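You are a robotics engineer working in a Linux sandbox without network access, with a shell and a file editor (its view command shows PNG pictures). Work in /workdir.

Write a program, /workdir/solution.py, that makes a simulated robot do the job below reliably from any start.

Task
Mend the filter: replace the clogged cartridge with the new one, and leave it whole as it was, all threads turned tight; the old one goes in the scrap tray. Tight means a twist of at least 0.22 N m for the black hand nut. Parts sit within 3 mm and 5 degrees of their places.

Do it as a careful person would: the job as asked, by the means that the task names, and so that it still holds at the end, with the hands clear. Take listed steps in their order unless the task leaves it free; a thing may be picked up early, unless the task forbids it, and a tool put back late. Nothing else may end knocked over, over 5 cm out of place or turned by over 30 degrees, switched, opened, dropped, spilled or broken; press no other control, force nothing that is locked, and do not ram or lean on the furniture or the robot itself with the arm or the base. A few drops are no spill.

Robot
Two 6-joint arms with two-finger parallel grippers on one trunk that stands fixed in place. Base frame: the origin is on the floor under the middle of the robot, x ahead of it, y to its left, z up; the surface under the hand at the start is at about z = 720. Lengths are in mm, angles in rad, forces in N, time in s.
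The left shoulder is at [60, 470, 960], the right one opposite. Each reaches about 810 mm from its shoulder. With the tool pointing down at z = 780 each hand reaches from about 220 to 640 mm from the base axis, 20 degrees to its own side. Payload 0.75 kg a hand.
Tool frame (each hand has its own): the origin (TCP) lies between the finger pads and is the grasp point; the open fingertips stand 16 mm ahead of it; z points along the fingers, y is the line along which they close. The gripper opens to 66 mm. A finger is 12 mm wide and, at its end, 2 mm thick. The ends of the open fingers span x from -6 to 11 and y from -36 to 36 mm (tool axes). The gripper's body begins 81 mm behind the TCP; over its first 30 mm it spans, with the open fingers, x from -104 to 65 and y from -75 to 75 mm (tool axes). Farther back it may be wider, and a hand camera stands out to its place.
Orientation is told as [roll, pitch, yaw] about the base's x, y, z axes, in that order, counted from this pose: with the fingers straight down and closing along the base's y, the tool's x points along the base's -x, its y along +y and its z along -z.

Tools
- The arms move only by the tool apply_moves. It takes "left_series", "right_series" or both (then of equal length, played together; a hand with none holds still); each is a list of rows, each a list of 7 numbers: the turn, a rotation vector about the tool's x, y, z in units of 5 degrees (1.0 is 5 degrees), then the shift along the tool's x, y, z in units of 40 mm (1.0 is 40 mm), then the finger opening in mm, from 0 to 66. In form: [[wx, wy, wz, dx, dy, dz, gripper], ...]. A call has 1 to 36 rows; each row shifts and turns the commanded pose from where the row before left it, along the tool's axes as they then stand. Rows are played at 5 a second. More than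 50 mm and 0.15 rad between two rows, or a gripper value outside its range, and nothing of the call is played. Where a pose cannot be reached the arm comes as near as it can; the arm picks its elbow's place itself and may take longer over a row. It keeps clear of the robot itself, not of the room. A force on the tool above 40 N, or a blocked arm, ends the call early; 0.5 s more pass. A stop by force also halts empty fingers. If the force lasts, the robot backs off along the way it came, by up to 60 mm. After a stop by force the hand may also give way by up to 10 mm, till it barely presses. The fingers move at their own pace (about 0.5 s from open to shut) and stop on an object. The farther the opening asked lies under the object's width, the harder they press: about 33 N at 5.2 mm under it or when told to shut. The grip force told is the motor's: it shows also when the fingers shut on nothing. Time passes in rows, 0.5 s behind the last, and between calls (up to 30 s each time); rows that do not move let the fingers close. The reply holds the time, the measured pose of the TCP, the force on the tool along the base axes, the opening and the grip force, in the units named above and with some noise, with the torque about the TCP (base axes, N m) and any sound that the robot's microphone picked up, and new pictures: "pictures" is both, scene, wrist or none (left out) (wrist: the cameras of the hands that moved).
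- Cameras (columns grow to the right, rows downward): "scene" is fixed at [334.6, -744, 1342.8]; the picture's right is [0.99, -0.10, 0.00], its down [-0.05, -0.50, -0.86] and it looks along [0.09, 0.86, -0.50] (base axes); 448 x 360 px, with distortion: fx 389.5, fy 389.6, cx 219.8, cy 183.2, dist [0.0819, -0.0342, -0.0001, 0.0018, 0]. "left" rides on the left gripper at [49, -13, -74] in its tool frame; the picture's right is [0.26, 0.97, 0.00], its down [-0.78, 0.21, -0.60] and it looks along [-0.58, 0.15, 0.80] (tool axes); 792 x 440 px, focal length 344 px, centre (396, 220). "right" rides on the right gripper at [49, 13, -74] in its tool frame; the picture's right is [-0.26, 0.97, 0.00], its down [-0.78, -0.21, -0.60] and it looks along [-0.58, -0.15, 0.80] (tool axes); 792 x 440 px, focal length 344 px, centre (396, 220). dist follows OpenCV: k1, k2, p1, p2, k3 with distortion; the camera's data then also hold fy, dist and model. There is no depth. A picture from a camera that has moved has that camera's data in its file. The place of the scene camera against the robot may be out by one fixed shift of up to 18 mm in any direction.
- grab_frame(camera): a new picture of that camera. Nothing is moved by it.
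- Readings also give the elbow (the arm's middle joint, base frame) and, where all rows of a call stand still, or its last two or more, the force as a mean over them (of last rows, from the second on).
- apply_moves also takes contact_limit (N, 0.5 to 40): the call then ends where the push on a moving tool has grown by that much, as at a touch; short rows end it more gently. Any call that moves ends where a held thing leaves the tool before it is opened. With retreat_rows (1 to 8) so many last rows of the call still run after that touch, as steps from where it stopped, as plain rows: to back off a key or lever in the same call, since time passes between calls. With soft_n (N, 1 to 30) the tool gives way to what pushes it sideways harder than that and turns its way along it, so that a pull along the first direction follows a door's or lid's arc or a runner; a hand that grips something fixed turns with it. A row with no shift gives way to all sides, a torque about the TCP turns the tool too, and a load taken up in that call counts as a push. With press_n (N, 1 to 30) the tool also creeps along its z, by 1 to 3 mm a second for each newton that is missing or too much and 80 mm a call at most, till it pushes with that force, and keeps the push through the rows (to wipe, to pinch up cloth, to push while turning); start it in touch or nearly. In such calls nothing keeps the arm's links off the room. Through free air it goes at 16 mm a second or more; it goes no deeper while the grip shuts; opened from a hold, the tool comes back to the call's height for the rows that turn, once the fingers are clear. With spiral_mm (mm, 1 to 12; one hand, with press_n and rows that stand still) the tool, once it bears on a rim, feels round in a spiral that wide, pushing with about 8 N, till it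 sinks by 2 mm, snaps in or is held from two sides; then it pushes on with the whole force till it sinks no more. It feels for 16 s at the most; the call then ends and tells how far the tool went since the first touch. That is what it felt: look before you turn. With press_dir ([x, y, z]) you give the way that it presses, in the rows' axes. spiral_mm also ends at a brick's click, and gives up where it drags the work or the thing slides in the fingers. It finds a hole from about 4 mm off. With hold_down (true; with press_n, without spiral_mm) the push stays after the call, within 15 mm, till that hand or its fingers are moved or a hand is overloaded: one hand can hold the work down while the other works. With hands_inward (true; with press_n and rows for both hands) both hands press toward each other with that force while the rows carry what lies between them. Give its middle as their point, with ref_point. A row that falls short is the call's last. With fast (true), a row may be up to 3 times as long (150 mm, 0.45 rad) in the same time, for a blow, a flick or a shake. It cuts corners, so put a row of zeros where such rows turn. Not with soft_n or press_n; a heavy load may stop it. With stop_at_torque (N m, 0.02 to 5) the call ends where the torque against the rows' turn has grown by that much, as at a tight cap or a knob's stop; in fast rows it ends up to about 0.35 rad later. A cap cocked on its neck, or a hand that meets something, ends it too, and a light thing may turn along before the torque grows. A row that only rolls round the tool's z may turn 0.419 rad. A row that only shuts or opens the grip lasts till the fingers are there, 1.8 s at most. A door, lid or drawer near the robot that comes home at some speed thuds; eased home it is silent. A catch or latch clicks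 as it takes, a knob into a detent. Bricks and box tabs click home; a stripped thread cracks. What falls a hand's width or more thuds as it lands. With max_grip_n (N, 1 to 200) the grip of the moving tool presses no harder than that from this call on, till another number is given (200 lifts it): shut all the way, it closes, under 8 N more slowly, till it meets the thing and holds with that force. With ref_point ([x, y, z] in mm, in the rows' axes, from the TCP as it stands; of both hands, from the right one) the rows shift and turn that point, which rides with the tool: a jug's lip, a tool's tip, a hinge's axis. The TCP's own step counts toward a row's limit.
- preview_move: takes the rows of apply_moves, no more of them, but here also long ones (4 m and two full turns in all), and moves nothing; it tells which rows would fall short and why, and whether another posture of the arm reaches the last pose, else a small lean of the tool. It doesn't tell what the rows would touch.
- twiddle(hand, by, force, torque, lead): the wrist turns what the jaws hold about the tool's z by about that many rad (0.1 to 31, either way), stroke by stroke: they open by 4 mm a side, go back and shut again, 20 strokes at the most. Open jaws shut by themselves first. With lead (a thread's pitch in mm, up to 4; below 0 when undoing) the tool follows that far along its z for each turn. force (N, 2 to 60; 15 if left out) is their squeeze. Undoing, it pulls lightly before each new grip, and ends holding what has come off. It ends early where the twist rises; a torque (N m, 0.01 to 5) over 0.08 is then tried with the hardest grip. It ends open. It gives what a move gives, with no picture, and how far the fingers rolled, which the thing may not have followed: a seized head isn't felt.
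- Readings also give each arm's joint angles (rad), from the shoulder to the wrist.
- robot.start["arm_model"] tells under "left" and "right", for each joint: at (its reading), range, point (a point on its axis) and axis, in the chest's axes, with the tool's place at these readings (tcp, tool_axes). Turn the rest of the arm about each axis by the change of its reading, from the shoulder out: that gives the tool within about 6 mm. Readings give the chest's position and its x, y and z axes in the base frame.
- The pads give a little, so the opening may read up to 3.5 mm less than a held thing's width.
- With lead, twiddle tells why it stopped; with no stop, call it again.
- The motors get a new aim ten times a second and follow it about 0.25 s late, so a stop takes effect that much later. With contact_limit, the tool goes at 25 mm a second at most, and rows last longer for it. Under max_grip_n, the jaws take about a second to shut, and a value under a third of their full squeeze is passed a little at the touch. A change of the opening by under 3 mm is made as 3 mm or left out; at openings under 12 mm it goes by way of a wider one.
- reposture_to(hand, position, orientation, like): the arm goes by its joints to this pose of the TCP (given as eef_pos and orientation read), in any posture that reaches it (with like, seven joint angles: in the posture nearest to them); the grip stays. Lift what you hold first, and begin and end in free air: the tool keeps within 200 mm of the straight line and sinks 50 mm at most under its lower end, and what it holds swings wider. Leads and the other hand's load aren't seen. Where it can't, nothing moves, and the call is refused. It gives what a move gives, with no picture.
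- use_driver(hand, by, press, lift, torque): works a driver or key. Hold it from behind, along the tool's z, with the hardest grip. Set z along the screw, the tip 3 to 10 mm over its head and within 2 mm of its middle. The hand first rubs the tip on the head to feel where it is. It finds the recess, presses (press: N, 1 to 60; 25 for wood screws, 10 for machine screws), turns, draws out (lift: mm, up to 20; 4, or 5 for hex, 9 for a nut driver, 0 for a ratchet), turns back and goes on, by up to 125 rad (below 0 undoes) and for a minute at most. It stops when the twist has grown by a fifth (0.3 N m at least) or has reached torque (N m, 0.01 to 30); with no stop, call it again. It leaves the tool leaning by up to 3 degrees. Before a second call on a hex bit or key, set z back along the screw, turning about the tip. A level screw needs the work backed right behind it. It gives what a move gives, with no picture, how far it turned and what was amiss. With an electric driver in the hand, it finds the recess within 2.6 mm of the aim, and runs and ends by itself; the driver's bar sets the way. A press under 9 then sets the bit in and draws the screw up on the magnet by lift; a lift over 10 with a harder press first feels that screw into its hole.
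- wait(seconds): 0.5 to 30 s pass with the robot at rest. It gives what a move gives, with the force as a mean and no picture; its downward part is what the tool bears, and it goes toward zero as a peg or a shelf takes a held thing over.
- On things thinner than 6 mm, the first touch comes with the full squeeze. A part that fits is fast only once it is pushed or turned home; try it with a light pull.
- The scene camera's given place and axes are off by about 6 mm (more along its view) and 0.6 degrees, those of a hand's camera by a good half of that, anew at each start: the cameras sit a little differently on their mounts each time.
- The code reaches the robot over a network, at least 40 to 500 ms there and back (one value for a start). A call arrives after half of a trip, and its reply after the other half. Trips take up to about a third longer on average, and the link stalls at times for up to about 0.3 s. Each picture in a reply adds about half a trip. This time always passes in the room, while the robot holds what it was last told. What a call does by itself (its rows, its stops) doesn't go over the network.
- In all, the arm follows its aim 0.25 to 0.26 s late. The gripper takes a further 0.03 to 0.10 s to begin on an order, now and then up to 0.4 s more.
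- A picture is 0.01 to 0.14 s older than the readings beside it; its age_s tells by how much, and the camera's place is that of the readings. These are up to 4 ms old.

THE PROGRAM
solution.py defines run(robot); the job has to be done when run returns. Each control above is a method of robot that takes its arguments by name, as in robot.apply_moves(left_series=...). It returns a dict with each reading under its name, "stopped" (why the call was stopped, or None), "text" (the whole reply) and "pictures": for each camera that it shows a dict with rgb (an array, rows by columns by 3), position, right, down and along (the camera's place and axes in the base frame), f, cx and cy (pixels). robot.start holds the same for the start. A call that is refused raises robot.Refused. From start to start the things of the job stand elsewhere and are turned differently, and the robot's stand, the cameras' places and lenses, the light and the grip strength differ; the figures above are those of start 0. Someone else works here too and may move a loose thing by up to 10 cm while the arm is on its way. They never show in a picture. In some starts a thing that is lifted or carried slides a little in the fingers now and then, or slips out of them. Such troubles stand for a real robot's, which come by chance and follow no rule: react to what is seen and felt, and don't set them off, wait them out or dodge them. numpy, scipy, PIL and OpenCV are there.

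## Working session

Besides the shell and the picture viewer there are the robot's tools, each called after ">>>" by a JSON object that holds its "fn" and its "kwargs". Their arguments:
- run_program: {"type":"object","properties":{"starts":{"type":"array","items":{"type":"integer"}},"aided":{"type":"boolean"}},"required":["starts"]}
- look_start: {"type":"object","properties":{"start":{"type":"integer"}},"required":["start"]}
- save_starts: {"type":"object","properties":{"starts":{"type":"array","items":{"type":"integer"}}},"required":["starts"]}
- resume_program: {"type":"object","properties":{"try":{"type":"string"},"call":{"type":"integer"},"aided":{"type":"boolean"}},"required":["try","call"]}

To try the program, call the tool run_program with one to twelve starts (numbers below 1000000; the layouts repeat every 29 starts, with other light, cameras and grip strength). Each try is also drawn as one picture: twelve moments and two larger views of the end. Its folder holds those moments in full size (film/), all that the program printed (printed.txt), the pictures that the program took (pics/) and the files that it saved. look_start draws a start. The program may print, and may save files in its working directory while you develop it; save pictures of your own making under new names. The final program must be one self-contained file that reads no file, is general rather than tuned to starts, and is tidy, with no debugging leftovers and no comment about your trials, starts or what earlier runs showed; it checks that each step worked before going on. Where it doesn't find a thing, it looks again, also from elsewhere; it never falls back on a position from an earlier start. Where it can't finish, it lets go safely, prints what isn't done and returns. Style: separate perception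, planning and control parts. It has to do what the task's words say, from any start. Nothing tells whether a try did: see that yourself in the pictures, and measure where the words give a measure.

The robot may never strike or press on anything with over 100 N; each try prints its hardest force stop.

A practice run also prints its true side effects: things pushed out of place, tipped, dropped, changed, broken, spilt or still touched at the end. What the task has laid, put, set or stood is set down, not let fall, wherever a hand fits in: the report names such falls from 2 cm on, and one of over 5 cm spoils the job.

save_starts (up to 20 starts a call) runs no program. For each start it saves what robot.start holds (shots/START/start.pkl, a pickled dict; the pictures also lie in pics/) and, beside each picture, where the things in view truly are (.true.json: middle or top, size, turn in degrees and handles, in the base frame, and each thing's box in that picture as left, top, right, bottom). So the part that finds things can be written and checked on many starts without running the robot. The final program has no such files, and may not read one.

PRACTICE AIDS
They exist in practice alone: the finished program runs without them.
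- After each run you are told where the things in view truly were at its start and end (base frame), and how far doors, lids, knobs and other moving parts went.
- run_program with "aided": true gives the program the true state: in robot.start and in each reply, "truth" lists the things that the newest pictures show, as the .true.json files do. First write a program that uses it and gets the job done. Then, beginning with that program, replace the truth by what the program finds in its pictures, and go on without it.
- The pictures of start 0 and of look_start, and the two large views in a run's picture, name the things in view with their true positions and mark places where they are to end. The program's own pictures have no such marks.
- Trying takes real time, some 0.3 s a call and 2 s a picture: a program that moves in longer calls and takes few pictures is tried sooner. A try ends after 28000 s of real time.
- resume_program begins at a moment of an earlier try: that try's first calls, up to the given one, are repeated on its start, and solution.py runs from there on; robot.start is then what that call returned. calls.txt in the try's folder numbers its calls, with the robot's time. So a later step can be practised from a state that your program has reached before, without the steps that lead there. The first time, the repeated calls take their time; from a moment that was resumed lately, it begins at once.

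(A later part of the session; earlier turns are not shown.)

```bash
cd /workdir; cat src/60_planning.py
```

```text
# ======================================================================================
# Planning: reach, clearance, viewpoints, grasps, free places and ways
# ======================================================================================

JOINT_RANGE = np.array([[-2.9, -1.0, ELBOW_STRAIGHT + 0.28, -2.9, 0.3, -2.93], [2.9, 1.1, 2.7, 2.9, 2.09, 2.93]])
REST = {"left": tool_pose((270, 320, 1060), -0.62, 0.2), "right": tool_pose((270, -320, 1060), 0.62, 0.2)}
CARRY_LEVEL = TABLE + ROD_TOP + 14  # the underside of a carried thing clears everything that stands about
GRIP_HEIGHT = {"nut": 22.0, "housing": 92.0, "base": 102.0, "old cartridge": 76.0, "new cartridge": 76.0}
GRIP_TILTS = (0.15, 0.3, 0.45, 0.6, 0.75, 0.9, 1.05)
TIPPING_TILTS = (-0.75, -0.6, -0.45, -0.3, -0.15, 0.0, 0.15, 0.3, 0.45, 0.6, 0.75)
TURNING_RANGE = 566.0  # from a shoulder, within which an upright hand can turn the nut and lift it


def reachable(hand, *tools, slack=0.0):
    return all((JOINT_RANGE[0] - slack < joints).all() and (joints < JOINT_RANGE[1] + slack).all()
               for joints in map(hand.reading_for, tools))


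def awkwardness(hand, tool):
    """Grows as the wrist is twisted or the elbow stretched; infinite out of reach."""
    if not reachable(hand, tool):
        return np.inf
    joints = hand.reading_for(tool)
    return 0.4 * abs(joints[3]) + 0.1 * abs(joints[5]) + 1.5 * max(0.0, 0.75 + ELBOW_STRAIGHT - joints[2])


def heading_to(hand, point):
    return bearing(SHOULDER[hand.name], point)


def range_to(hand, point):
    return np.hypot(*(point[:2] - SHOULDER[hand.name][:2]))


def backed(tool, distance):
    return tool @ pose(UP * -distance)


def looking_at(hand, point, distance, tilt, swing=0.0):
    """A tool pose that shows a point in the open part of the picture, between the fingertips."""
    sight = CAMERA_MOUNT[hand.name][:3, :3] @ [0, -0.15, 1]
    tool = tool_pose((0, 0, 0), heading_to(hand, point) + swing, tilt)
    return pose(point - apply(tool, CAMERA_MOUNT[hand.name][:3, 3] + sight * distance)) @ tool


def entry_depth(thing):
    """How far the tool is drawn back from its grasp for the fingertips to be clear of the thing."""
    return thing.height - GRIP_HEIGHT[thing.name] + 28


def grip_angle(grasp):
    """The tilt that the hand has in a grasp (its pose in the thing's frame) while the thing is upright."""
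    return np.pi - lean(grasp)


def release_lean(thing, grasp):
    """The least lean at which a thing can be put down without the hand meeting the table.

    A toppled thing may have to be stood up in stages, by way of the leans near which it rests.
    """
    if thing.name == "nut":
        return next((angle for angle in (0.0, 1.0, 1.75) if grip_angle(grasp) - angle <= 0.87), np.pi)
    return 0.0 if grip_angle(grasp) <= 1.35 and grasp[2, 3] > GRIP_HEIGHT[thing.name] - 15 else 1.57


def stands_in(thing, grasp, tilts=GRIP_TILTS):
    """Whether a grasp is one with which a thing can be stood upright among others."""
    return grip_angle(grasp) < max(tilts) + 0.12 and not release_lean(thing, grasp)


def toppled_grasps(thing, frame):
    """The (effort, tool) in which the fingers can close on a thing that lies in a pose. A tube offers its length."""
    heights, rolls = [GRIP_HEIGHT[thing.name]], [0.0]
    if thing.name != "nut":
        heights, rolls = heights + [thing.height / 2, 20.0], [0.0, 0.3, -0.3, 0.6, -0.6]
    count = 12 if lean(frame) > 2.6 else 2
    headings = bearing((0, 0), frame[:3, 2]) + np.arange(count) * 2 * np.pi / count
    fingers = np.vstack([part.points for part in hand_parts(66.0)[2:]])
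    for height, roll, heading, tilt in product(heights, rolls, headings, TIPPING_TILTS):
        tool = pose(apply(frame, UP * height), frame[:3, 2] * roll) @ tool_pose((0, 0, 0), heading, tilt)
        back = max(0.0, TABLE + 4 - apply(tool, fingers)[:, 2].min()) / -tool[2, 2]
        if back < 10 or not roll:
            yield tilt ** 2 + 2 * roll ** 2 + 0.003 * abs(height - thing.height / 2), backed(tool, back)


def within_reach(hand, tool):
    """The pose, drawn towards the shoulder as far as is needed; if that does not help, with the joints held back."""
    for distance in range(0, 240, 12):
        nearer = pose(rot(UP * heading_to(hand, tool[:3, 3])) @ [-distance, 0, 0]) @ tool
        if reachable(hand, nearer):
            return nearer
    return hand.pose_at(np.clip(hand.reading_for(tool), JOINT_RANGE[0] + 0.01, JOINT_RANGE[1] - 0.01))


def sweep(hand, *corners):
    """Poses from corner to corner: on straight ways, with the last joint kept off its stop, or else by the joints."""
    path = []
    for start, end in zip(corners, corners[1:]):
        first, last = hand.reading_for(start), hand.reading_for(end)
        roll = last[5] - first[5]
        unrolled = end @ pose(turn=UP * -roll)
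        count = max(len(line(start, unrolled)), int(abs(roll) / 0.12) + 1)
        leg = [blend(start, unrolled, share) @ pose(turn=UP * roll * share) for share in np.linspace(0, 1, count + 1)]
        if not reachable(hand, *leg, slack=0.05):
            leg = [hand.pose_at(joints) for joints in np.linspace(first, last, 2 * count + 1)]
        path += leg[1:]
    return path


def separation(body, frames, other):
    """The least distance from a thing or a hand of a body, given as (pose, part) pairs, at any of its poses."""
    frame, parts = other.pose(), other.parts
    skin = np.vstack([apply(place, part.skin) for place, part in body])
    skin = np.vstack([apply(inverse(frame) @ one, skin) for one in frames])
    other_skin = np.vstack([part.skin for part in parts])
    other_skin = np.vstack([apply(inverse(one) @ frame, other_skin) for one in frames])
    return min([part.distances(skin).max(1).min() for part in parts]
               + [part.distances(apply(inverse(place), other_skin)).max(1).min() for place, part in body])


class Place:
    """Where a thing is to rest, and at what lean: an offset from the thing that bears it, or a point on the table."""

    def __init__(self, support, offset, leaning=0.0):
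        self.support, self.offset, self.leaning = support, np.array(offset, float), leaning
        self.on_rod = support is not None and support.name == "base"
        self.in_tray = support is not None and support.name == "tray"

    def position(self):
        return apply(self.support.pose(), self.offset) if self.support else self.offset

    def posture(self, thing, grasp):
        """A held thing's pose against an upright frame at the place; it leans so that the hand is raised.

        Scrap that has been picked up lying is laid in its tray.
        """
        leaning = 1.57 if self.in_tray and not stands_in(thing, grasp) else self.leaning
        turns = [rot(grasp[:3, 1] * side * leaning) for side in (1, -1)]
        return thing.resting(min(turns, key=lambda turn: turn[2] @ grasp[:3, 2]))

    def headroom(self):
        """How far a thing has to go straight up to be free of the place."""
        return CARRY_LEVEL - self.position()[2] if self.on_rod else 45.0


def place_of(thing):
    return Place(thing.parent, thing.local[:3, 3])


class Planner:
    def __init__(self, scene):
        self.scene = scene

    # ---- clearance and ways ----

    def clearance(self, hand, tools, ignore=(), gap=None):
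        """The least distance of the hand and its load, at any of the poses, from all other things."""
        held = [thing for thing in self.scene.things.values() if thing.parent is hand]
        own = [(pose(), part) for part in hand_parts(gap or hand.gap)]
        own += [(thing.local, part) for thing in held if thing not in ignore for part in thing.parts]
        skin = np.vstack([apply(frame, part.skin) for frame, part in own])
        least = self.scene.table.room(np.vstack([apply(tool, skin) for tool in tools]))
        for other in self.scene.solids():
            if other is not hand and other not in held and other not in ignore:
                least = min(least, separation(own, tools, other) - (25 if isinstance(other, Hand) else 0))
        return least

    def route(self, hand, goal):
        """Poses from here to the goal: straight if that is clear, else over the top. None if there is no way."""
        start = hand.pose()
        at_ends, top = self.clearance(hand, [start, goal]) - 1, max(start[2, 3], goal[2, 3])
        if at_ends < 1 or not reachable(hand, goal):
            return None
        for margin, height in product((min(25, at_ends), min(10, at_ends / 2)), [None, *np.arange(top, 1140, 35)]):
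            corners = [start, goal]
            if height:
                corners[1:1] = [within_reach(hand, raised(end, height - end[2, 3])) for end in corners]
            path = sweep(hand, *corners)
            if reachable(hand, *path, slack=0.05) and self.clearance(hand, path) >= margin:
                return path
        return None

    def way_over(self, hand, load, goal):
        """A route to the goal on which a load is first raised to the carrying level, and above it if that can be."""
        start = hand.pose()
        high = within_reach(hand, raised(start, max(0.0, CARRY_LEVEL - load.position()[2])))
        for extra in (25, 12, 0):
            up = sweep(hand, start, raised(high, extra))
            over = sweep(hand, raised(high, extra), raised(goal, extra), goal)
            if reachable(hand, *up, *over, slack=0.05) and self.clearance(hand, over) > 9:
                return up + over
        return self.route(hand, goal)

    def way_to_view(self, hand, point, distance, tilt, swing=0.0, margin=30.0):
        """A route to the viewpoint nearest to the wished one that can be had."""
        for farther in (0, 30, 60, 100, 150, 220):
            for more in (0, 0.12, -0.12, 0.25, -0.25, 0.4):
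                tool = looking_at(hand, point, distance + farther, tilt + more, swing)
                if reachable(hand, tool) and tool[2, 3] > 915 and self.clearance(hand, [tool]) > margin:
                    path = self.route(hand, tool)
                    if path:
                        return path
        return None

    # ---- grasps and places ----

    def placing(self, hand, thing, place, grasp=None):
        """The easiest clear way to have a round thing at a place, as it is held or in a given grasp: (cost, tool).

        A thing that is left leaning should point away from the shoulder; so it is easiest to tip up further.
        """
        grasp = inverse(thing.local) if grasp is None else grasp
        spot, posture, options = place.position(), place.posture(thing, grasp), []
        for angle in np.arange(36) * np.pi / 18:
            tool = pose(spot, UP * (heading_to(hand, spot) + angle)) @ posture @ grasp
            if abs(tool[2, 1]) < 0.25 and reachable(hand, tool):
                tools = [tool, backed(tool, entry_depth(thing))] + [raised(tool, place.headroom() / k) for k in (2, 1)]
                outward = rot(UP * angle)[0] @ posture[:3, 2]
                options.append((max(awkwardness(hand, one) for one in tools) + abs(tool[2, 1]) - outward / 2, tools))
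        on_spot = [other for other in self.scene.things.values()
                   if other.name in SEATS and other.parent and np.hypot(*(other.position() - spot)[:2]) < 10]
        on_spot += [place.support] if place.in_tray and lean(posture) > 1 else []
        for cost, tools in sorted(options, key=lambda option: option[0]):
            if cost < np.inf and self.clearance(hand, tools, [thing, *on_spot, *self.scene.hands.values()], 66.0) > 10:
                return cost, tools[0]
        return np.inf, None

    @staticmethod
    def tilts(thing, onward):
        """The tilts at which a thing may be gripped. The nut goes onto the rod in an upright hand, to be turned."""
        if thing.name != "nut":
            return GRIP_TILTS
        return (0.0,) if onward else (0.0, *GRIP_TILTS)

    def suits(self, hand, thing, place, grasp=None):
        """Whether a thing can be put at a place, as it is held or in a given grasp."""
        grasp = inverse(thing.local) if grasp is None else grasp
        return ((place.in_tray or stands_in(thing, grasp, self.tilts(thing, place)))
                and self.placing(hand, thing, place, grasp)[1] is not None)

    def grasp(self, thing, place, onward=None):
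        """The easiest (hand, tool) to take a thing from a place with, such that it can be stood at another; or None."""
        best, choice = np.inf, None
        for hand in self.scene.hands.values():
            for tilt in self.tilts(thing, onward):
                grasp = tool_pose(UP * GRIP_HEIGHT[thing.name], 0, tilt)
                cost, tool = self.placing(hand, thing, place, grasp) if tilt < best else (np.inf, None)
                if onward and cost < np.inf:
                    cost += self.placing(hand, thing, onward, grasp)[0]
                if cost + tilt < best:
                    best, choice = cost + tilt, (hand, tool)
        return choice

    def relaying(self, thing, onward):
        """The (hand, tool) to take a thing with, to put it where it can be taken anew for the onward place; or None."""
        for tilt, hand in product(self.tilts(thing, None), self.scene.hands.values()):
            grasp = tool_pose(UP * GRIP_HEIGHT[thing.name], 0, tilt)
            tool = self.placing(hand, thing, place_of(thing), grasp)[1]
            if tool is not None and self.parking(hand, thing, onward, grasp):
                return hand, tool
        return None

    def lying_holds(self, thing, frame, most_lean, margin):
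        """The clear (hand, tool, grasp) on a thing that lies in a pose, to put it down at a lean; the best first."""
        hands, body, options = list(self.scene.hands.values()), [(pose(), GRIPPER_BODY), (pose(), CAMERA_BODY)], []
        for (effort, tool), hand in product(toppled_grasps(thing, frame), hands):
            grasp, tools = inverse(frame) @ tool, [tool, backed(tool, entry_depth(thing)), raised(tool, 45)]
            leaning = release_lean(thing, grasp)
            if leaning < most_lean:
                cost = effort + max(awkwardness(hand, one) for one in tools) + (grip_angle(grasp) - leaning) ** 2
                options.append((cost + 2 * leaning, hand, tools, grasp))
        for cost, hand, tools, grasp in sorted(options, key=lambda option: option[0]):
            if (cost < np.inf and separation(body, [thing.pose() @ grasp], thing) > 5
                    and self.clearance(hand, tools, [thing, *hands], 66.0) > margin):
                yield hand, tools[0], grasp

    def tipping(self, thing, onward):
        """The easiest (hand, tool) to take a toppled thing with, to put it down as upright as can be; or None."""
        if "cartridge" in thing.name and not any(self.lying_holds(thing, thing.pose(), 1.0, 6)):
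            thing.swap_ends()  # they are alike
        for margin in (6, 1):
            holds = list(islice(self.lying_holds(thing, thing.pose(), lean(thing.pose()) + 0.3, margin), 12))
            for hand, tool, grasp in holds:
                if onward and self.suits(hand, thing, onward, grasp):
                    return hand, tool
            for hand, tool, grasp in holds:
                if self.parking(hand, thing, grasp=grasp):
                    return hand, tool
        return None

    def leads_on(self, thing, spot, frame, onward):
        """Whether a thing that is put on a spot can be taken again, to be tipped up further or brought onward."""
        if spot.leaning:
            return any(self.lying_holds(thing, frame, spot.leaning - 0.3, 10))
        return self.grasp(thing, spot, onward) is not None

    def free_places(self, thing):
        """The cells of the table, each with a cost for standing a thing there: bare all round, far from the edges."""
        cells = self.scene.table.cells.reshape(-1, 3)
        room, edge = (10 * cv2.distanceTransform(np.pad(area, 1).astype(np.uint8), cv2.DIST_L2, 5)[1:-1, 1:-1].ravel()
                      for area in (self.scene.table.bare, self.scene.table.top()))
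        cost = np.where(room > thing.radius + 22, 0.01 * np.maximum(0, 100 - room), np.inf)
        cost += 0.006 * np.maximum(0, 170 - edge)
        for other in self.scene.things.values():
            if other.known and other is not thing:
                local = apply(inverse(other.pose()), cells)
                apart = np.min([part.distances(local)[:, :16].max(1) for part in other.parts], axis=0)
                cost += np.where(apart > thing.radius + 30, 0.008 * np.maximum(0, 140 - apart), np.inf)
        return cells, cost

    def parking(self, hand, thing, onward=None, grasp=None):
        """The best free place for a hand to put a thing down, from which it can be brought to another; or None."""
        grasp = inverse(thing.local) if grasp is None else grasp
        leaning = release_lean(thing, grasp)
        onward = None if leaning else onward
        cells, crowding = self.free_places(thing)
        cost = crowding + 0.002 * np.linalg.norm(cells - thing.position(), axis=1)
        cost += 0.003 * np.maximum(0, cells[:, 0] - 480)
        next_hand = min(self.scene.hands.values(), key=lambda one: range_to(one, onward.position())) if onward else hand
        for one in {hand, next_hand}:
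            ranges = np.linalg.norm(cells[:, :2] - SHOULDER[one.name][:2], axis=1)
            cost += 0.006 * np.maximum(0, np.abs(ranges - 420) - 70)
        for passed_over in range(25, 105, 2):
            best = cost.argmin()
            spot = Place(None, cells[best], leaning)
            effort, tool = self.placing(hand, thing, spot, grasp) if cost[best] < np.inf else (np.inf, None)
            if effort < 1.2:
                frame = tool @ inverse(grasp)
                ends = apply(frame, np.outer([thing.radius, thing.height - thing.radius], UP))
                under = [np.linalg.norm(cells - end, axis=1).argmin() for end in ends]
                if crowding[under].max() < np.inf and self.leads_on(thing, spot, frame, onward):
                    return spot
            cost[np.linalg.norm(cells - cells[best], axis=1) < passed_over] = np.inf
        return None

    # ---- shifting the whole filter ----

    def shifts_into_range(self):
        """Ways to shift the filter after which an upright hand reaches its nut, the shortest first."""
        foot, shifts = self.scene.things["base"].position(), []
        for hand, aside in product(self.scene.hands.values(), (0.0, 0.3, -0.3, 0.6, -0.6)):
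            distance = (range_to(hand, foot) - TURNING_RANGE + 18) / np.cos(aside)
            shifts.append(rot(UP * (heading_to(hand, foot) + aside)) @ [-distance, 0, 0])
        return sorted(shifts, key=np.linalg.norm)

    def shifting(self, shifts):
        """The (hand, tool, shift) to slide the filter with, by the first shift that has room; or None.

        The pads are a hinge about the line on which they close, so the pull should go nearly along that line.
        """
        base = self.scene.things["base"]
        centre = base.position() + UP * GRIP_HEIGHT["base"]
        whole, body = self.scene.group(base), [(pose(), part) for part in base.parts]
        others = [thing for thing in self.scene.things.values() if thing.known and thing not in whole]
        for swings, shift in product(((1.05, -1.05, 0.8, -0.8), (0.5, -0.5, 0.0)), shifts):
            frames = [pose(shift * share) @ base.pose() for share in (0.5, 1.0)]
            if min(separation(body, frames, other) for other in others) < 10:
                continue
            hand = min(self.scene.hands.values(), key=lambda one: range_to(one, centre + shift / 2))
            outward = shift * np.sign(shift @ (centre - SHOULDER[hand.name]))
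            for swing, tilt in product(swings, (0.45, 0.6, 0.3)):  # a tilted hand keeps the elbow bent
                tool = tool_pose(centre, bearing((0, 0), outward) + swing, tilt)
                tools = [tool, backed(tool, entry_depth(base)), pose(shift) @ tool]
                if (max(awkwardness(hand, one) for one in tools) < 0.6
                        and self.clearance(hand, tools[:2], [*whole[1:], *self.scene.hands.values()], 66.0) > 5):
                    return hand, tool, shift
        return None
```

```bash
cd /workdir; cat src/72_handling.py src/74_threading.py
```

```text
# ======================================================================================
# The job, part 2: taking things and standing them somewhere
# ======================================================================================

NUDGED = spread((1.0, 1.0, 0), (0, 0, 0.02))
SIDE_STEPS = np.array([(0, 0), (0, 0), (2, 0), (-2, 0), (0, 2), (0, -2), (3, 3), (-3, 3), (-3, -3), (3, -3)])

# The stretches of its way down the rod, in heights above its seat, on which a part can catch.
NARROWS = {"new cartridge": ((130, 106), (26, -12)), "housing": ((134, 92), (24, -12)), "nut": ((10, -12),)}


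class Handling(Looking):
    def watch(self, arm, point):
        """Has the other hand look at what this one does, leaving it room to swing round."""
        return self.look_at(self.other(arm), point, 330, 0.42, margin=75)

    def holder(self, thing):
        return self.arms[thing.parent.name] if isinstance(thing.parent, Hand) else None

    # ---- taking ----

    def approach(self, arm, thing, tool):
        """Brings the open fingers round a thing, checking on the way. False if the thing has moved meanwhile."""
        planned, entry, centre = thing.pose(), entry_depth(thing), UP * GRIP_HEIGHT[thing.name]

        def shift():
            return apply(thing.pose(), centre) - apply(planned, centre)

        def aim(back):
            return backed(pose(shift()) @ tool, back)

        self.rest(self.other(arm))
        arm.command_known = False
        for back in (entry + 65, entry):
            self.travel(arm, within_reach(arm.hand, aim(back)))
            if thing not in self.look(arm):
                raise Lost(self.scene.root(thing), "is not seen")
            if np.linalg.norm(shift()) > 12 or lean(inverse(planned) @ thing.pose()) > 0.12:
                return False
        arm.settle(aim(entry - 2), 1.3, 4)
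        arm.move(aim(entry - 24), 10)
        if not arm.settle(aim(entry - 24), 2, 4, tries=3):
            raise Trouble(f"the fingers do not go round the {thing.name}")
        arm.move(aim(0), 10)
        arm.settle(aim(0), 1.3, 2.5, tries=3)
        if arm.error(aim(0))[2] > 4 or np.hypot(*arm.error(aim(0))[:2]) > 4:
            raise Trouble(f"the fingers do not get down to their grip on the {thing.name}")
        return True

    def reach(self, thing, choose):
        """Brings a hand round a thing, in the grasp that choose() gives for where it stands. Returns the arm."""
        for _ in range(4):
            choice = choose()
            if choice is None:
                raise Trouble(f"the {thing.name} cannot be reached")
            if self.approach(self.arms[choice[0].name], thing, choice[1]):
                return self.arms[choice[0].name]
        raise Lost(self.scene.root(thing), "does not stay in its place")

    def grip(self, arm, thing):
        if abs(arm.fingers(0) - WIDTH[thing.name]) > 3.5:
            raise Lost(self.scene.root(thing), f"is not where the fingers sought the {thing.name}")

    def lift(self, arm, thing):
        """Draws a gripped thing straight out of its place; or, if the filter would come along, leaves it there."""
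        place, start, standing, foot = place_of(thing), arm.hand.pose(), thing.local, self.base.position()
        held = inverse(start) @ thing.pose()
        held[1, 3] -= apply(held, UP * GRIP_HEIGHT[thing.name])[1]  # the pads have centred it
        thing.reset(arm.hand, held, spread(1.0, (0.015, 0.015, 0.03)))
        heights, sags = ((10, 22), (8, 5)) if thing is self.nut else ((20, 42), (26, 18))
        for height in heights if place.on_rod else ():
            arm.move(raised(start, height), 4, free=False)
            self.base.loosen(NUDGED)
            sag = sags[0] if self.base in self.look(self.other(arm)) else sags[1]
            if arm.error(start)[2] < height - sag or np.linalg.norm(self.base.position() - foot) > 4:
                arm.move(start, 4, free=False)
                thing.reset(self.base, standing, spread(0.5, (0.002, 0.002, 0.05)))
                return False
        arm.move(raised(start, place.headroom()), 15)
        self.look(arm)
        return True

    def take(self, thing, onward=None):
        """Takes a thing; if that can be, in a grasp with which it can be stood at the place. Returns the arm."""
        def choose():
            if thing.toppled():
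                return self.planner.tipping(thing, onward)
            return self.planner.grasp(thing, place_of(thing), onward) or self.planner.relaying(thing, onward)

        arm = self.reach(thing, choose)
        if thing.parent is self.base:
            self.watch(arm, thing.position() + UP * 60)
        self.grip(arm, thing)
        if not self.lift(arm, thing):
            raise Trouble(f"the {thing.name} does not come off")
        return arm

    def fetch(self, thing, place):
        """Gets a thing into a hand that can stand it at the place, by way of the table if need be."""
        for _ in range(6):
            arm = self.holder(thing) or self.take(thing, place)
            if self.planner.suits(arm.hand, thing, place):
                return arm
            self.park(arm, thing, place)
        raise Trouble(f"the place for the {thing.name} cannot be reached")

    # ---- standing ----

    def standing(self, thing, place, height=0.0, aside=(0, 0)):
        """The tool pose, turned least from the present one, that has the held thing in its posture over the place."""
        posture = place.posture(thing, inverse(thing.local))
        frame = pose(place.position() + np.r_[aside, height], righted(thing.pose() @ inverse(posture)))
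        return frame @ posture @ inverse(thing.local)

    def carry(self, arm, thing, place):
        """Carries a held thing to above a place, and makes sure that the place is still there."""
        for _ in range(4):
            planned, tool = place.position(), self.planner.placing(arm.hand, thing, place)[1]
            if tool is None:
                raise Trouble(f"the place for the {thing.name} cannot be reached")
            self.rest(self.other(arm))
            above = within_reach(arm.hand, raised(tool, CARRY_LEVEL - planned[2]))
            self.go(arm, self.planner.way_over(arm.hand, thing, above))
            seen = self.look(arm)
            if place.on_rod or place.support and place.support not in seen:
                seen += self.watch(arm, planned + UP * (100 if place.on_rod else 30))
            if place.support and place.support not in seen:
                raise Lost(place.support, "is not seen")
            if np.linalg.norm(place.position() - planned) < 10:
                return
        raise Lost(place.support, "does not stay in its place")

    def line_up(self, arm, thing, place, height, aside):
        """Holds a thing upright at a height over its place on the rod, as both cameras see it."""
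        arm.move(self.standing(thing, place, height, aside), 12)
        for _ in range(4):
            thing.loosen(spread(0.4, 0.004))
            if self.base not in self.look(arm) + self.look(self.other(arm)):
                raise Lost(self.base, "is not seen")
            tool, foot = self.standing(thing, place, height, aside), thing.local[:3, 3]
            far = np.hypot(*arm.error(tool, foot)[:2]) > 2.5 or lean(thing.pose()) > 0.03
            if arm.settle(tool, 0.9, 2.5, foot) and not far:
                return

    def height_over(self, arm, thing, place):
        """How far a held thing is above its place on the rod, as the other hand sees it."""
        thing.loosen(spread((0.5, 0.5, 2.0), 0.004))
        self.base.loosen(NUDGED)
        self.look(arm)
        self.look(self.other(arm))
        return thing.position()[2] - place.position()[2]

    def mount(self, arm, thing, place):
        """Lets a held thing down the rod until it bears on its place; where it catches, tries a little to each side."""
        for top, bottom in NARROWS[thing.name]:
            for aside in SIDE_STEPS:
                self.line_up(arm, thing, place, top, aside)
                stopped = arm.lower(self.standing(thing, place, bottom, aside), -bottom, 9 if bottom > 0 else 4.5)
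                if not stopped and bottom > 0 or stopped and abs(self.height_over(arm, thing, place)) < 2:
                    break
            else:
                raise Trouble(f"the {thing.name} does not go home")

    def set_down(self, arm, thing, place):
        """Lets a held thing down until the table or the tray bears it."""
        arm.move(self.standing(thing, place, 45))
        self.look(arm)
        arm.move(self.standing(thing, place, 7), 10)
        if not arm.lower(self.standing(thing, place, -20), 20) or arm.error(self.standing(thing, place))[2] > 14:
            raise Trouble(f"the {thing.name} does not come to stand")

    def leave(self, thing, place):
        """From now on a held thing is reckoned as standing at the place."""
        frame = self.standing(thing, place) @ thing.local
        frame[:2, 3] = thing.position()[:2]
        if place.support:
            sigma = spread((1, 1, 0.5) if place.on_rod else (2, 2, 0), (0, 0, 0.05))
            thing.reset(place.support, inverse(place.support.pose()) @ frame, sigma)
        else:
            thing.reset(None, frame)
            thing.loosen_on_table(2, 0.05)
        thing.disturbed &= place.support is None

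    def let_go(self, arm, thing):
        """Opens the fingers, draws them off a thing and checks that it has stayed."""
        arm.relax()
        arm.fingers(66)
        arm.move(within_reach(arm.hand, backed(arm.hand.pose(), entry_depth(thing) + 6)), 15)
        if thing not in self.look(arm):
            raise Lost(self.scene.root(thing), "is not seen")

    def put(self, arm, thing, place):
        self.carry(arm, thing, place)
        (self.mount if place.on_rod else self.set_down)(arm, thing, place)
        self.leave(thing, place)
        self.let_go(arm, thing)

    def park(self, arm, thing, onward=None):
        """Puts a held thing on a free spot of the table, from which it can be brought to the onward place."""
        spot = self.planner.parking(arm.hand, thing, onward) or self.planner.parking(arm.hand, thing)
        if spot is None:
            raise Trouble(f"there is no free place for the {thing.name}")
        self.put(arm, thing, spot)

    def shift_filter(self, shifts):
        """Slides the filter by one of the shifts that shifts() offers, held low so that it does not tip."""
        plans = []

        def choose():
            plans.append(self.planner.shifting(shifts()))
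            return plans[-1]

        arm = self.reach(self.base, choose)
        self.grip(arm, self.base)
        start = arm.hand.pose()
        try:
            arm.move(pose(plans[-1][2]) @ start, 4, free=False)
        finally:
            self.shifted += arm.error(start) * [1, 1, 0]
            self.base.local = pose(arm.error(start) * [1, 1, 0]) @ self.base.local
            self.base.loosen(spread((5, 5, 0), (0, 0, 0.05)))
        reckoned = self.base.position()
        self.let_go(arm, self.base)
        self.shifted += self.base.position() - reckoned


# ======================================================================================
# The job, part 3: undoing the nut and doing it up
# ======================================================================================

LEAD = THREAD_PITCH / (2 * np.pi)
SWING = 2.6  # the hand rolls so far to either side
TIGHT = 0.42  # N m at the wrist: 0.22 are asked for, and the wrist's friction and noise take up to 0.1
TIGHT_ENOUGH = 0.33  # where the twist gets no higher, because the pads or the base slip
LOOSE = 0.2  # a nut that runs freely stays under this
SEAT_STIFFNESS = 1.3  # N m for each rad, once the nut bears on the housing


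class Threading(Handling):
    """The upright hand turns the nut with its last joint; positive angles do it up."""

    def nut_height(self):
        return self.nut.local[2, 3] - SEATS["nut"]

    def bring_near(self):
        """Moves the filter closer if it stands too far off for an upright hand to turn the nut."""
        for _ in range(4):
            if min(range_to(hand, self.base.position()) for hand in self.scene.hands.values()) < TURNING_RANGE:
                return
            self.shift_filter(self.planner.shifts_into_range)
        raise Trouble("the filter cannot be brought within reach")

    def put_back(self):
        """Moves the filter back to where it stood, if it has been brought closer."""
        for _ in range(3):
            if np.linalg.norm(self.shifted) > 12:
                self.shift_filter(lambda: [-self.shifted])

    def stroke_pose(self, hand, roll=0.0):
        centre = self.nut.position() + UP * GRIP_HEIGHT["nut"]
        return tool_pose(centre, heading_to(hand, centre), roll=roll)

    def stroke_angle(self, arm):
        across = self.stroke_pose(arm.hand)[:3, :3].T @ arm.hand.pose()[:3, 0]
        return np.arctan2(across[1], across[0])

    def reach_nut(self):
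        def choose():
            hand = self.nearest(self.nut.position())[0].hand
            return (hand, self.stroke_pose(hand)) if reachable(hand, self.stroke_pose(hand)) else None

        arm = self.reach(self.nut, choose)
        self.watch(arm, self.base.position() + UP * 110)
        return arm

    def turn_nut(self, arm, angle, pace=0.41, **options):
        """Rolls the gripping hand, and takes it that the nut has followed. Returns whether it was stopped."""
        start = arm.joints()[5]
        stopped = arm.roll(angle, pace, **options)
        turned, height = arm.joints()[5] - start, self.nut_height()
        drop = np.clip(turned * LEAD, min(0.0, height - THREAD_LENGTH), max(0.0, height))
        self.nut.local = pose(UP * -drop) @ self.nut.local @ pose(turn=UP * -turned)
        self.nut.loosen(spread((0.1, 0.1, 0.05 + 0.04 * abs(turned)), (0, 0, 0.03)))
        self.base.loosen(NUDGED * min(1.0, abs(turned)))
        return bool(stopped)

    def regrip(self, arm, roll):
        """Takes a new grip on the nut, with the hand rolled to an angle."""
        arm.fingers(52)
        if not arm.command_known:
            arm.synchronise()
        arm.roll(roll - self.stroke_angle(arm))
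        if self.nut not in self.look(arm):
            raise Lost(self.base, "is not seen")
        arm.settle(self.stroke_pose(arm.hand, self.stroke_angle(arm)), 1.0, 2.0)
        self.grip(arm, self.nut)

    def break_loose(self, arm):
        """Starts the nut, bearing down so that the base does not spin instead; if it does, it is turned back."""
        for push in (12, 22):
            self.regrip(arm, SWING)
            arm.bear_down(push)
            self.turn_nut(arm, -0.45, 0.08)
            loose = abs(arm.twist()) < LOOSE
            if not loose:
                self.turn_nut(arm, 0.45, 0.08)
            arm.relax()
            if loose:
                return
        raise Trouble("the nut does not come loose")

    def undo(self, arm):
        """Turns the nut off its thread and lifts it."""
        if self.nut_height() < 2.5:
            self.break_loose(arm)
        left = (THREAD_LENGTH - self.nut_height()) / LEAD + SWING
        for _ in range(16):
            # An odd stroke comes first, so that the nut leaves the thread in the middle of a whole one.
            stroke = left % (2 * SWING) if left > 2 * SWING and left % (2 * SWING) > 0.5 else 2 * SWING
            self.regrip(arm, stroke - SWING)
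            self.turn_nut(arm, -stroke)
            left -= stroke
            if left < 0.6 and self.lift(arm, self.nut):
                return
        raise Trouble("the nut does not come off")

    def start_thread(self):
        """Sets the nut on the rod, with the hand rolled back for a stroke. Returns the arm."""
        place = Place(self.base, UP * (SEATS["nut"] + THREAD_LENGTH))
        arm = self.fetch(self.nut, place)
        self.carry(arm, self.nut, place)
        arm.roll(-SWING - arm.joints()[5])
        self.mount(arm, self.nut, place)
        self.leave(self.nut, place)
        return arm

    def run_down(self, arm):
        """Turns the gripped nut, stroke by stroke, until it meets resistance. False if it never does."""
        for _ in range(12):
            arm.bear_down(7)
            pace = 0.41 if self.nut_height() > 2 else 0.2
            met = self.turn_nut(arm, 2 * SWING, pace, stop_at_torque=0.12) or arm.twist() > LOOSE
            arm.relax()
            self.regrip(arm, -SWING)
            if met:
                return True
        return False

    def tighten(self, arm):
        """Winds the gripped nut on in short steps until it is tight. False if it turns on freely."""
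        arm.bear_down(12)
        start, step, twists, tight = arm.joints()[5], 0.07, [0.0], False
        while not tight and arm.joints()[5] - start < 1.0:
            self.turn_nut(arm, step, 0.08)
            twists.append(arm.twist())
            tight = twists[-1] >= TIGHT or min(twists[-3:]) >= TIGHT_ENOUGH
            step = np.clip((TIGHT + 0.06 - twists[-1]) / SEAT_STIFFNESS, 0.06, 0.2)
        arm.relax()
        return tight

    def turn_back(self, arm):
        """Undoing can walk the loose base round; the tight nut, still gripped, turns it back."""
        angle = min(rotvec(self.base.pose()[:3, :3] @ self.first_turn.T)[2], 1.0)
        if angle > 0.25:
            arm.roll(angle, 0.08)
            self.base.local = self.base.local @ pose(turn=UP * -angle)
            self.base.loosen(spread((3, 3, 0), (0, 0, 0.1)))

    def do_up(self, arm):
        """Runs the gripped nut down and tightens it. False if it does not go down or stays loose."""
        for _ in range(3):
            if not self.run_down(arm):
                return False
            if self.tighten(arm):
                return self.nut_height() < 2.5
            self.regrip(arm, -SWING)
        return False
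```

```bash
cd /workdir; cat src/80_main.py; cat dev/full.py; cat dev/inject2.py; cat dev/mk.sh
```

```text
# ======================================================================================
# The job, part 4: the steps in their order, and what to do when one fails
# ======================================================================================

class Job(Threading):
    def seat(self, thing):
        return Place(self.base, UP * SEATS[thing.name])

    def bring(self, thing, place):
        if thing.parent is not place.support or thing.position()[2] - place.position()[2] > 3:
            self.put(self.fetch(thing, place), thing, place)

    def remove_nut(self):
        if self.nut.parent is self.base:
            self.bring_near()
            self.undo(self.reach_nut())
        if self.holder(self.nut):
            self.park(self.holder(self.nut), self.nut, self.seat(self.nut))

    def remove_housing(self):
        if self.housing.parent:
            self.park(self.holder(self.housing) or self.take(self.housing), self.housing, self.seat(self.housing))

    def scrap_old(self):
        off_middle = np.hypot(*(self.old.middle() - self.tray.position())[:2])
        if self.holder(self.old) or off_middle > 50:
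            self.bring(self.old, Place(self.tray, UP * TRAY_FLOOR))

    def fit_new(self):
        self.bring(self.new, self.seat(self.new))

    def fit_housing(self):
        self.bring(self.housing, self.seat(self.housing))

    def fit_nut(self):
        if not self.holder(self.nut):
            self.bring_near()
        if self.nut.parent is self.base:
            arm = self.reach_nut()
            self.regrip(arm, -SWING)
        else:
            arm = self.start_thread()
        if not self.do_up(arm):
            self.undo(arm)
            raise Trouble("the nut does not go down on its thread")
        self.turn_back(arm)
        self.let_go(arm, self.nut)

    def clear_hands(self):
        for arm in self.arms.values():
            self.rest(arm)

    def withdraw(self, arm):
        """Gets a hand out from among the things, with what it holds."""
        arm.synchronise()
        load, tool = self.scene.load(arm.hand), arm.hand.pose()
        if load:
            arm.move(within_reach(arm.hand, raised(tool, max(0.0, CARRY_LEVEL - load.position()[2]))), 15)
        else:
            arm.fingers(66)
            if tool[2, 3] < CARRY_LEVEL + 40:
                arm.move(within_reach(arm.hand, backed(tool, 70)), 15)

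    def recover(self, trouble):
        """Gets the hands clear and finds again what is lost."""
        for arm in self.arms.values():
            self.withdraw(arm)
        if isinstance(trouble, Lost) and not self.holder(trouble.thing):
            self.scene.forget(trouble.thing)
        self.find([thing for thing in self.needed if not thing.known and thing.parent is None])

    def attempt(self, step):
        """Does a step; each one can be begun again from wherever it has failed."""
        trouble = None
        for _ in range(5):
            try:
                if trouble:
                    self.recover(trouble)
                return step()
            except (Trouble, self.rig.robot.Refused) as error:
                print(f"Trouble: {error}")
                trouble = error
        raise trouble

    def give_up(self):
        """Stands what is held on the table, lets go and gets the hands clear."""
        for arm in self.arms.values():
            try:
                self.withdraw(arm)
                if self.scene.load(arm.hand):
                    self.park(arm, self.scene.load(arm.hand))
                self.rest(arm)
            except (Trouble, self.rig.robot.Refused) as error:
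                print(f"The {arm.side} hand could not get clear: {error}")

    def mend(self):
        steps = [("set the cameras up", self.calibrate), ("find the parts", self.survey),
                 ("take the nut off", self.remove_nut),
                 ("take the housing off", self.remove_housing), ("put the old cartridge in the tray", self.scrap_old),
                 ("put the new cartridge in", self.fit_new), ("put the housing on", self.fit_housing),
                 ("do the nut up tight", self.fit_nut), ("put the filter back in its place", self.put_back),
                 ("get the hands clear", self.clear_hands)]
        undone = []
        for index, (name, step) in enumerate(steps):
            try:
                self.attempt(step)
            except (Trouble, self.rig.robot.Refused):
                self.give_up()
                if step != self.scrap_old or self.old.parent not in (None, self.tray):
                    undone += [later for later, _ in steps[index:]]
                    break
                undone.append(name)  # the old cartridge is off the rod, so the filter can still be made whole
            if step == self.scrap_old:
                self.needed = [self.base, self.housing, self.nut, self.new]
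        print("Not done: " + "; ".join(undone) + "." if undone else "The filter is mended.")


def run(robot):
    Job(robot).mend()
traced(Handling,'approach','lift','take','carry','line_up','mount','set_down','let_go','park','height_over','shift_filter')
traced(Threading,'undo','break_loose','start_thread','run_down','tighten','do_up')
traced(Job,'recover','give_up')
traced(Arm,'lower','haul')
_tw=Arm.twist
def _twist(s):
    r=_tw(s)
    if abs(r)>.12: state(s,'twist %.2f'%r)
    return r
Arm.twist=_twist
_st=Arm.settle
def _settle(s,tool,*a,**k):
    n=len(s.rig.robot.log); r=_st(s,tool,*a,**k); n=len(s.rig.robot.log)-n
    SET.append(n)
    if not r: print('   settle failed',n,s.error(tool))
    return r
Arm.settle=_settle; SET=[]
def run(robot):
    import io, contextlib
    robot=Logged(robot); out=io.StringIO()
    try:
        with contextlib.redirect_stdout(out):
            J=Job(robot)
            if 'SNAP' in globals(): restore(J,SNAP); resumed(J)
            else: J.mend()
        print('settles',np.bincount(SET),'calls',len(robot.log),'t',J.rig.reply['clock'])
    except Exception: traceback.print_exc()
    finally:
        robot.save(); open('trace.txt','w').write(out.getvalue())
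        print(*[l[:170] if l[0]!='#' and l[0]!=' ' else ' '.join(l.split()[:3])[:18] for l in out.getvalue().split('\n') if l[:3] in('Tro','Not','The') or 'approach False' in l or ' twist ' in l],sep=' | '); print('AT',[t.split()[0] for t in TROUBLES])
TROUBLES=[]
_rec=Job.recover
def _recover(s,t):
    TROUBLES.append('#%d %s'%(len(s.rig.robot.log)-1,str(t)[:60])); return _rec(s,t)
Job.recover=_recover
# dev only: let go on purpose at a random distance into some lifts
PICKS=[('nut',1),('housing',1),('old cartridge',1),('new cartridge',0),('housing',0),('nut',0)]
DROPS={}; CUR=[None]; NDROP=2; WEIGHTS=np.array([1,1,1,2,2,1.5])
def tr(rig,word):
    for k in range(len(rig.robot.log)-1,0,-1):
        for t in rig.robot.log[k][2].get('truth') or []:
            if word in t['name'] and 'centre' in t: return '%s t%s @%d'%([int(x) for x in t['centre']],t.get('tilt'),k)
WORDS={'nut':'nut','housing':'housing','old cartridge':'clogged cartridge','new cartridge':'new cartridge'}
_ci=Looking.calibrate
def _cal(s):
    DROPS.clear(); rng=np.random.default_rng(int(abs(s.rig.robot.start['left_eef_pos'][0])*10+abs(s.rig.robot.start['right_eef_pos'][1])*1000))
    for k in rng.choice(6,NDROP,False,WEIGHTS/WEIGHTS.sum()): DROPS[PICKS[k]]=rng.uniform(100,260) if PICKS[k][1] and PICKS[k][0]!='nut' else rng.uniform(40,230)
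    _ci(s)
Looking.calibrate=_cal
_li=Handling.lift
def _lift(s,arm,thing):
    key=(thing.name,int(thing.parent is s.base)); CUR[0]=[key,0.] if key in DROPS else None
    return _li(s,arm,thing)
Handling.lift=_lift
_fo=Arm.follow
def _follow(s,path,**k):
    t=s.rig.scene.load(s.hand)
    if t and CUR[0] and CUR[0][0] in DROPS:
        p=s.hand.position()
        for i,T in enumerate(path):
            CUR[0][1]+=np.linalg.norm(T[:3,3]-p); p=T[:3,3]
            if CUR[0][1]>DROPS[CUR[0][0]]:
                _fo(s,path[:i+1],**k); d=DROPS.pop(CUR[0][0]); print('The DROP',t.name[:3],CUR[0][0][1],'d%d'%d,t.position().round().astype(int).tolist(),'#%d'%len(s.rig.robot.log)); CUR[0]=None
                s.fingers(WIDTH[t.name]+7); s.fingers(0); return
    return _fo(s,path,**k)
Arm.follow=_follow
_rc=Job.recover
def _rec2(s,t):
    _rc(s,t)
    if isinstance(t,Lost) and t.thing.name in WORDS: print('The found',t.thing.middle().round().astype(int).tolist(),'t%d'%np.degrees(lean(t.thing.pose())),'true',tr(s.rig,WORDS[t.thing.name]))
Job.recover=_rec2
#!/bin/bash
cd /workdir; cat src/*.py dev/devlog.py dev/devfit.py "$@" > solution.py; python3 -c "import solution" && date
```

```bash
cd /workdir; ls runs | tail -24 | tr '\n' ' '; ls dev | tr '\n' ' '; cat dev/fake.py | head -120
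```

```text
038_start1036 039_start1036 040_start2000 040_start2001 040_start2002 040_start2003 040_start2004 040_start2005 040_start2006 040_start2007 040_start2008 040_start2009 040_start2010 040_start2011 041_start3001 041_start3002 041_start3003 041_start3004 041_start3005 041_start3006 041_start3007 041_start3008 041_start3009 041_start3010 a1.py a2.py ba.py ba2.py bare.png c1.py cal.py cams_007_start20.pkl cases.pkl chk.py col.py core.py devfit.py devlog.py drops.py e1.py e2.py e3.py e4.py e5.py e6.py ed.py eng.py exp.py fake.py fake2.py fake3.py fing.py fing2.py fkt.py full.py fv.pkl geo.pkl inject.py inject2.py k1.py k2.py k3.py k4.py k5.py k6.py k7.py k8.py lib.py m.png m1.png m2.png m3.png mk.sh mont.py ov.py p.sh q1.py q10.py q11.py q2.py q3.py q4.py q5.py q6.py q7.py q7.sh q8.py q9.py reach.py scenes.pkl sheet0.png sheet1.png sheet2.png sid.py sid2.py sid3.py sid4.py sid5.py sid6.py sid7.py snap.py snapdata.py t1.py t2.py t3.py tab.py tab2.py tr.py trk.py trv.py v1.py v2.py v3.py v4.py v5.py v6.py v7.py w1.py w2.py w3.py x1.py x2.py x3.py x4.py y1.py y2.py y3.py y4.py y5.py y6.py y7.py y8.py y9.py z.py exec(open('/workdir/dev/core.py').read())
import traceback
def truth(n):
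    T={}
    for f in glob.glob(f'/workdir/shots/{n}/pics/*.true.json'):
        for t in json.load(open(f))['things']: T[t['name']]=t
    return T
class Fake:
    class Refused(Exception): pass
    def __init__(s,n):
        s.start=pickle.load(open(f'/workdir/shots/{n}/start.pkl','rb')); s.T={h:reading(s.start,h) for h in HANDS}; s.gap=dict(left=66,right=66); s.n=0; s.rows=0; s.trace=[]
    def reply(s):
        s.n+=1; d=dict(stopped=None)
        for h in HANDS:
            d[h+'_eef_pos']=s.T[h][:3,3]; d[h+'_orientation']=Rotation.from_matrix(s.T[h][:3,:3]@FINGERS_DOWN).as_euler('xyz'); d[h+'_finger_gap']=s.gap[h]; d[h+'_joint angles']=[0]*7; d[h+'_wrist_torque']=np.array([0,0,getattr(s,'tw',0.)])
        return d
    def reposture_to(s,**k): return s.reply()
    def apply_moves(s,**k):
        for h in HANDS:
            for r in k.get(h+'_series',[]):
                s.T[h]=s.T[h]@pose(np.array(r[3:6])*40,np.array(r[:3])*np.radians(5)); s.rows+=1; s.trace.append((h,s.T[h]))
                if r[6]>0: s.gap[h]=r[6]
        rl=sum(r[2] for h in HANDS for r in k.get(h+'_series',[]))*np.radians(5); s.tw=1. if 0.05<rl<0.21 else 0.
        d=s.reply()
        if k.get('stop_at_torque')==0.12 and s.J.nut_height()<1.5: d['stopped']='torque'
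        return d
Arm.commanded=lambda s,j,lead=0,push=0: pose(SHOULDER[s.side])@forward(j)[0]
Arm.learn=lambda *a:None
def lower(s,tool,due,step=4.5):
    s.move(raised(tool,max(due,0))); return due>0
Arm.lower=lower
def grip(s,arm,thing):
    s.rig.robot.gap[arm.side]=WIDTH[thing.name]; arm.fingers(0)
    if not (thing is s.nut and thing.parent and s.log and s.log[-1].startswith('nut')): s.log.append('%s %s%.2f'%(thing.name[:3],arm.side[0],np.pi-lean(arm.hand.pose())))
Handling.grip=grip
_lg=Handling.let_go
def lg(s,arm,thing):
    s.log.append('->%s'%('(%d,%d,l%.1f,t%.2f)'%(*thing.position()[:2],lean(thing.pose()),np.pi-lean(arm.hand.pose())) if not thing.parent else thing.parent.name)); _lg(s,arm,thing)
Handling.let_go=lg
def look(s,arm,seek=()):
    for t in s.scene.things.values(): t.known=True
    s.looks+=1; return list(s.scene.things.values())
Looking.look=look
_la=Looking.look_at
def la(s,arm,*a,**k):
    r=_la(s,arm,*a,**k)
    if not r: s.log.append('NOVIEW-'+arm.side[0])
    return r
Looking.look_at=la
_sl=Planner.shifting
def sl(s,shifts):
    r=_sl(s,shifts); print('   slide',r and (r[0].name,round(lean(r[1]),2),r[0].reading_for(r[1]).round(2).tolist(),r[2])); return r
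Planner.shifting=sl
Looking.calibrate=lambda s:[(a.synchronise(),a.move(REST[a.side])) for a in s.arms.values()]
def setup(n):
    R=Fake(n); J=Job(R); T=truth(n); J.log=[]; J.looks=0; R.J=J
    b=T['water filter base']; y=np.radians(b['yaw']); J.base.reset(None,pose(np.array(b['centre'])-rot(UP*y)@[43.3,9,77],UP*y),spread(0,0))
    J.new.reset(None,pose(np.r_[T['new cartridge']['centre'][:2],TABLE]),spread(0,0))
    t=T['filter scrap']; J.tray.reset(None,pose(np.r_[t['top'][:2],TABLE],UP*np.radians(t['yaw'])),spread(0,0))
    c=J.scene.table.cells; J.scene.table.depths[:]=700; J.scene.table.bare=(c[...,0]>285)&(c[...,0]<640)&(c[...,1]>-480)&(c[...,1]<380)
    return R,J
if __name__=='__main__':
  for n in map(int,sys.argv[1:]):
    try:
        R,J=setup(n); t0=time.time(); J.mend(); print(n,' '.join(J.log),'| calls',R.n,'rows',R.rows,'looks',J.looks,'cpu %.0f'%(time.time()-t0),flush=True)
    except Exception: print(n,J.log); traceback.print_exc()
```

```bash
cd /workdir; cat dev/fake3.py; cat dev/tr.py; cat dev/snap.py; cat dev/q7.sh
```

```text
# toppled parts near where they would fall, in logged scenes: fake3.py SEED N [name]
import os
exec(open('/workdir/dev/fake.py').read().split("if __name__")[0])
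import faulthandler; faulthandler.dump_traceback_later(float(os.environ.get("DUMP",9999)),exit=True)
SC=pickle.load(open('/workdir/dev/scenes.pkl','rb')); seed=int(sys.argv[1]); bad=0
def build(key):
    R,J=setup(0); s=SC[key]; J.scene.table.bare=s['bare']; J.scene.table.depths=s['depths']
    for t in (J.base,J.tray,J.new): t.reset(None,s[t.name])
    J.calibrate(); J.look(None); J.first_turn=J.base.pose()[:3,:3]
    for t,src in ((J.nut,0),(J.housing,0)):
        hand,tool=J.planner.grasp(t,place_of(t)) if t is J.housing else (J.nearest(t.position())[0].hand,None)
        g=inverse(t.pose())@tool if tool is not None else tool_pose(UP*22,0)
        spot=J.planner.parking(hand,t,J.seat(t),g) or J.planner.parking(hand,t,None,g); t.reset(None,pose(spot.offset))
    return R,J
if __name__=='__main__':
  for k in (range(int(sys.argv[2])) if ',' not in sys.argv[2] else map(int,sys.argv[2].strip(',').split(','))):
    rng=np.random.default_rng(seed*1000+k); key=rng.choice(list(SC)); R,J=build(key)
    t=[J.housing,J.new,J.nut,J.housing,J.old][k%5]; ang=rng.choice(TOPPLED[t.name]); home=t.position()
    if t is not J.old: J.old.reset(J.tray,pose(UP*4))
    if t in (J.housing,J.nut): J.new.reset(J.base,pose(UP*34))
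    if t is J.nut: J.housing.reset(J.base,pose(UP*26))
    if t is J.old or rng.random()<.3: home=home+(( J.tray if t is J.old else J.base).position()-home)*rng.uniform(0,1)
    hull=cv2.convexHull(cv2.findNonZero(J.scene.table.top()))
    for q in range(300):
        c=np.r_[home[:2]+rng.normal(0,60+q,2),TABLE]; t.reset(None,pose(c)@t.resting(rot(UP*rng.uniform(0,6.28))@rot([0,ang,0])))
        if cv2.pointPolygonTest(hull,((c[0]-180)/10,(c[1]+720)/10),True)>2 and J.scene.table.room(apply(t.pose(),t.corners)+UP*5)>0 and c[0]<660 and min(separation([(pose(),p) for p in t.parts],[t.pose()],o) for o in J.scene.things.values() if o is not t)>0: break
    if q==299: print(k,key,t.name,'no sample',home,[(o.name,o.position().round()) for o in J.scene.things.values()]); continue
    t0=time.time(); p=t.middle(); h=np.degrees(bearing((0,0),t.pose()[:3,2])); sep=min(separation([(pose(),p) for p in t.parts],[t.pose()],o) for o in J.scene.things.values() if o is not t)
    try: J.fetch(t,J.seat(t) if t is not J.old else Place(J.tray,UP*4)); r='ok'
    except Trouble as e: r='FAIL %s'%e; bad+=1
    if os.environ.get('ALL') or r!='ok' or len(J.log)>7 or time.time()-t0>15: print(k,key,t.name[:3],'%.1f'%ang,p[:2].round(),'h%d'%h,'sep %d'%sep,r,' '.join(J.log),'cpu %.0f'%(time.time()-t0),flush=True)
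  print('bad',bad)
# compact trace: truth of base/nut at each look along with calls
exec(open('/workdir/dev/core.py').read())
L=load(sys.argv[1]); a,b=(int(x) for x in sys.argv[2:4]); last=None
for i,(nm,kw,d) in list(enumerate(L))[a:b]:
    T={t['name']:t for t in d.get('truth',[])}
    s=''
    if nm=='apply_moves':
        h=[k for k in kw if k.endswith('_series')][0][:-7]; R=np.array(kw[h+'_series'])
        s='%s n%d roll %.2f g%d %s pos %s F %s Tz %.2f q5 %.2f gap %.1f %s'%(h[0],len(R),R[:,2].sum()*np.radians(5),R[-1,6],kw.get('stop_at_torque',''),np.array(d[h+'_eef_pos']),np.array(d[h+'_ft_force']).round(),d[h+'_wrist_torque'][2],d[h+'_joint angles'][6],d[h+'_finger_gap'],(d['stopped'] or '')[:18])
    elif nm=='grab_frame':
        s='look '+kw['camera'][0]
        B=T.get('water filter base')
        if B:
            y=np.radians(B['yaw']); r=np.array(B['centre'])-rot(UP*y)@[43.3,9,77]; s+=' rod %s y%d t%s'%(r,B['yaw'],B['tilt'])
        for k,n in (('black hand nut','N'),('clear filter housing','H')):
            if k in T: s+=' %s %s y%d t%s'%(n,np.array(T[k]['centre']),T[k]['yaw'],T[k]['tilt'])
        for n in d.get('notes',[]):
            if 'state' in n:
                fr=n['state']['frames']; S=Scene(); k=S.belief.frames.index(S.things['base']); s+=' est %s y%.0f'%(fr[k][1][:2,3],yaw(fr[k][1])); k=S.belief.frames.index(S.things['nut']); s+=' nh %.1f'%(fr[k][1][2,3]-144)
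    else: s=nm
    print(i,s.replace('. ',' ').replace('  ',' ').replace('  ',' ').replace('[ ','['))
# usage: snap.py RUN INDEX  -> dev/snapdata.py holding the state at that look
exec(open('/workdir/dev/core.py').read())
import base64,zlib
L=load(sys.argv[1]); i=int(sys.argv[2]); st=[n['state'] for n in L[i][2]['notes'] if 'state' in n][-1]
if 'arms' not in st:
    cmd={}
    for nm,kw,d in L[:i+1]:
        if nm=='reposture_to': cmd[kw['hand']]=pose(kw['position'],Rotation.from_euler('xyz',kw['orientation']).as_matrix()@FINGERS_DOWN)
        if nm=='apply_moves':
            for h in HANDS:
                for r in kw.get(h+'_series',[]): cmd[h]=cmd[h]@pose(np.array(r[3:6])*40,np.array(r[:3])*np.radians(5))
    st['arms']=[dict(command=cmd[h],command_known=True,opening=float(round(g))) for h,g in zip(HANDS,st['gaps'])]
    bare=False
    for j in range(8,30):
        if L[j][2].get('notes'):
            S,v=at(L,j); px=v.project(S.cells)[0]; bare=bare|(v.shows(px)&(sample(v.maps['wood'],px)>.7))
    st['bare']=bare; st['wood']=S.wood
def plain(x):
    if isinstance(x,np.ndarray): return ('nd',x.tolist(),str(x.dtype))
    if isinstance(x,np.generic): return x.item()
    if isinstance(x,dict): return {k:plain(v) for k,v in x.items()}
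    if isinstance(x,(list,tuple)): return [plain(v) for v in x]
    return x
open('/workdir/dev/snapdata.py','w').write('''import base64,zlib
def unplain(x):
    if isinstance(x,tuple): return np.array(x[1],x[2])
    if isinstance(x,dict): return {k:unplain(v) for k,v in x.items()}
    if isinstance(x,list): return [unplain(v) for v in x]
    return x
SNAP=unplain(pickle.loads(zlib.decompress(base64.b64decode(%r))))
'''%base64.b64encode(zlib.compress(pickle.dumps(plain(st),2))))
cv2.imwrite('/workdir/dev/bare.png',cv2.resize(st['bare'].astype(np.uint8)*255,None,fx=5,fy=5,interpolation=0))
cd /workdir; export OMP_NUM_THREADS=1
python3 dev/q7.py 0 2 "${2:-}" > /tmp/q7_$1_a.txt & python3 dev/q7.py 1 2 "${2:-}" > /tmp/q7_$1_b.txt; wait; cat /tmp/q7_$1_?.txt > /tmp/q7_$1.txt; cut -d' ' -f1-3 /tmp/q7_$1.txt | sort -k2,3 -k1,1 | uniq -c
```

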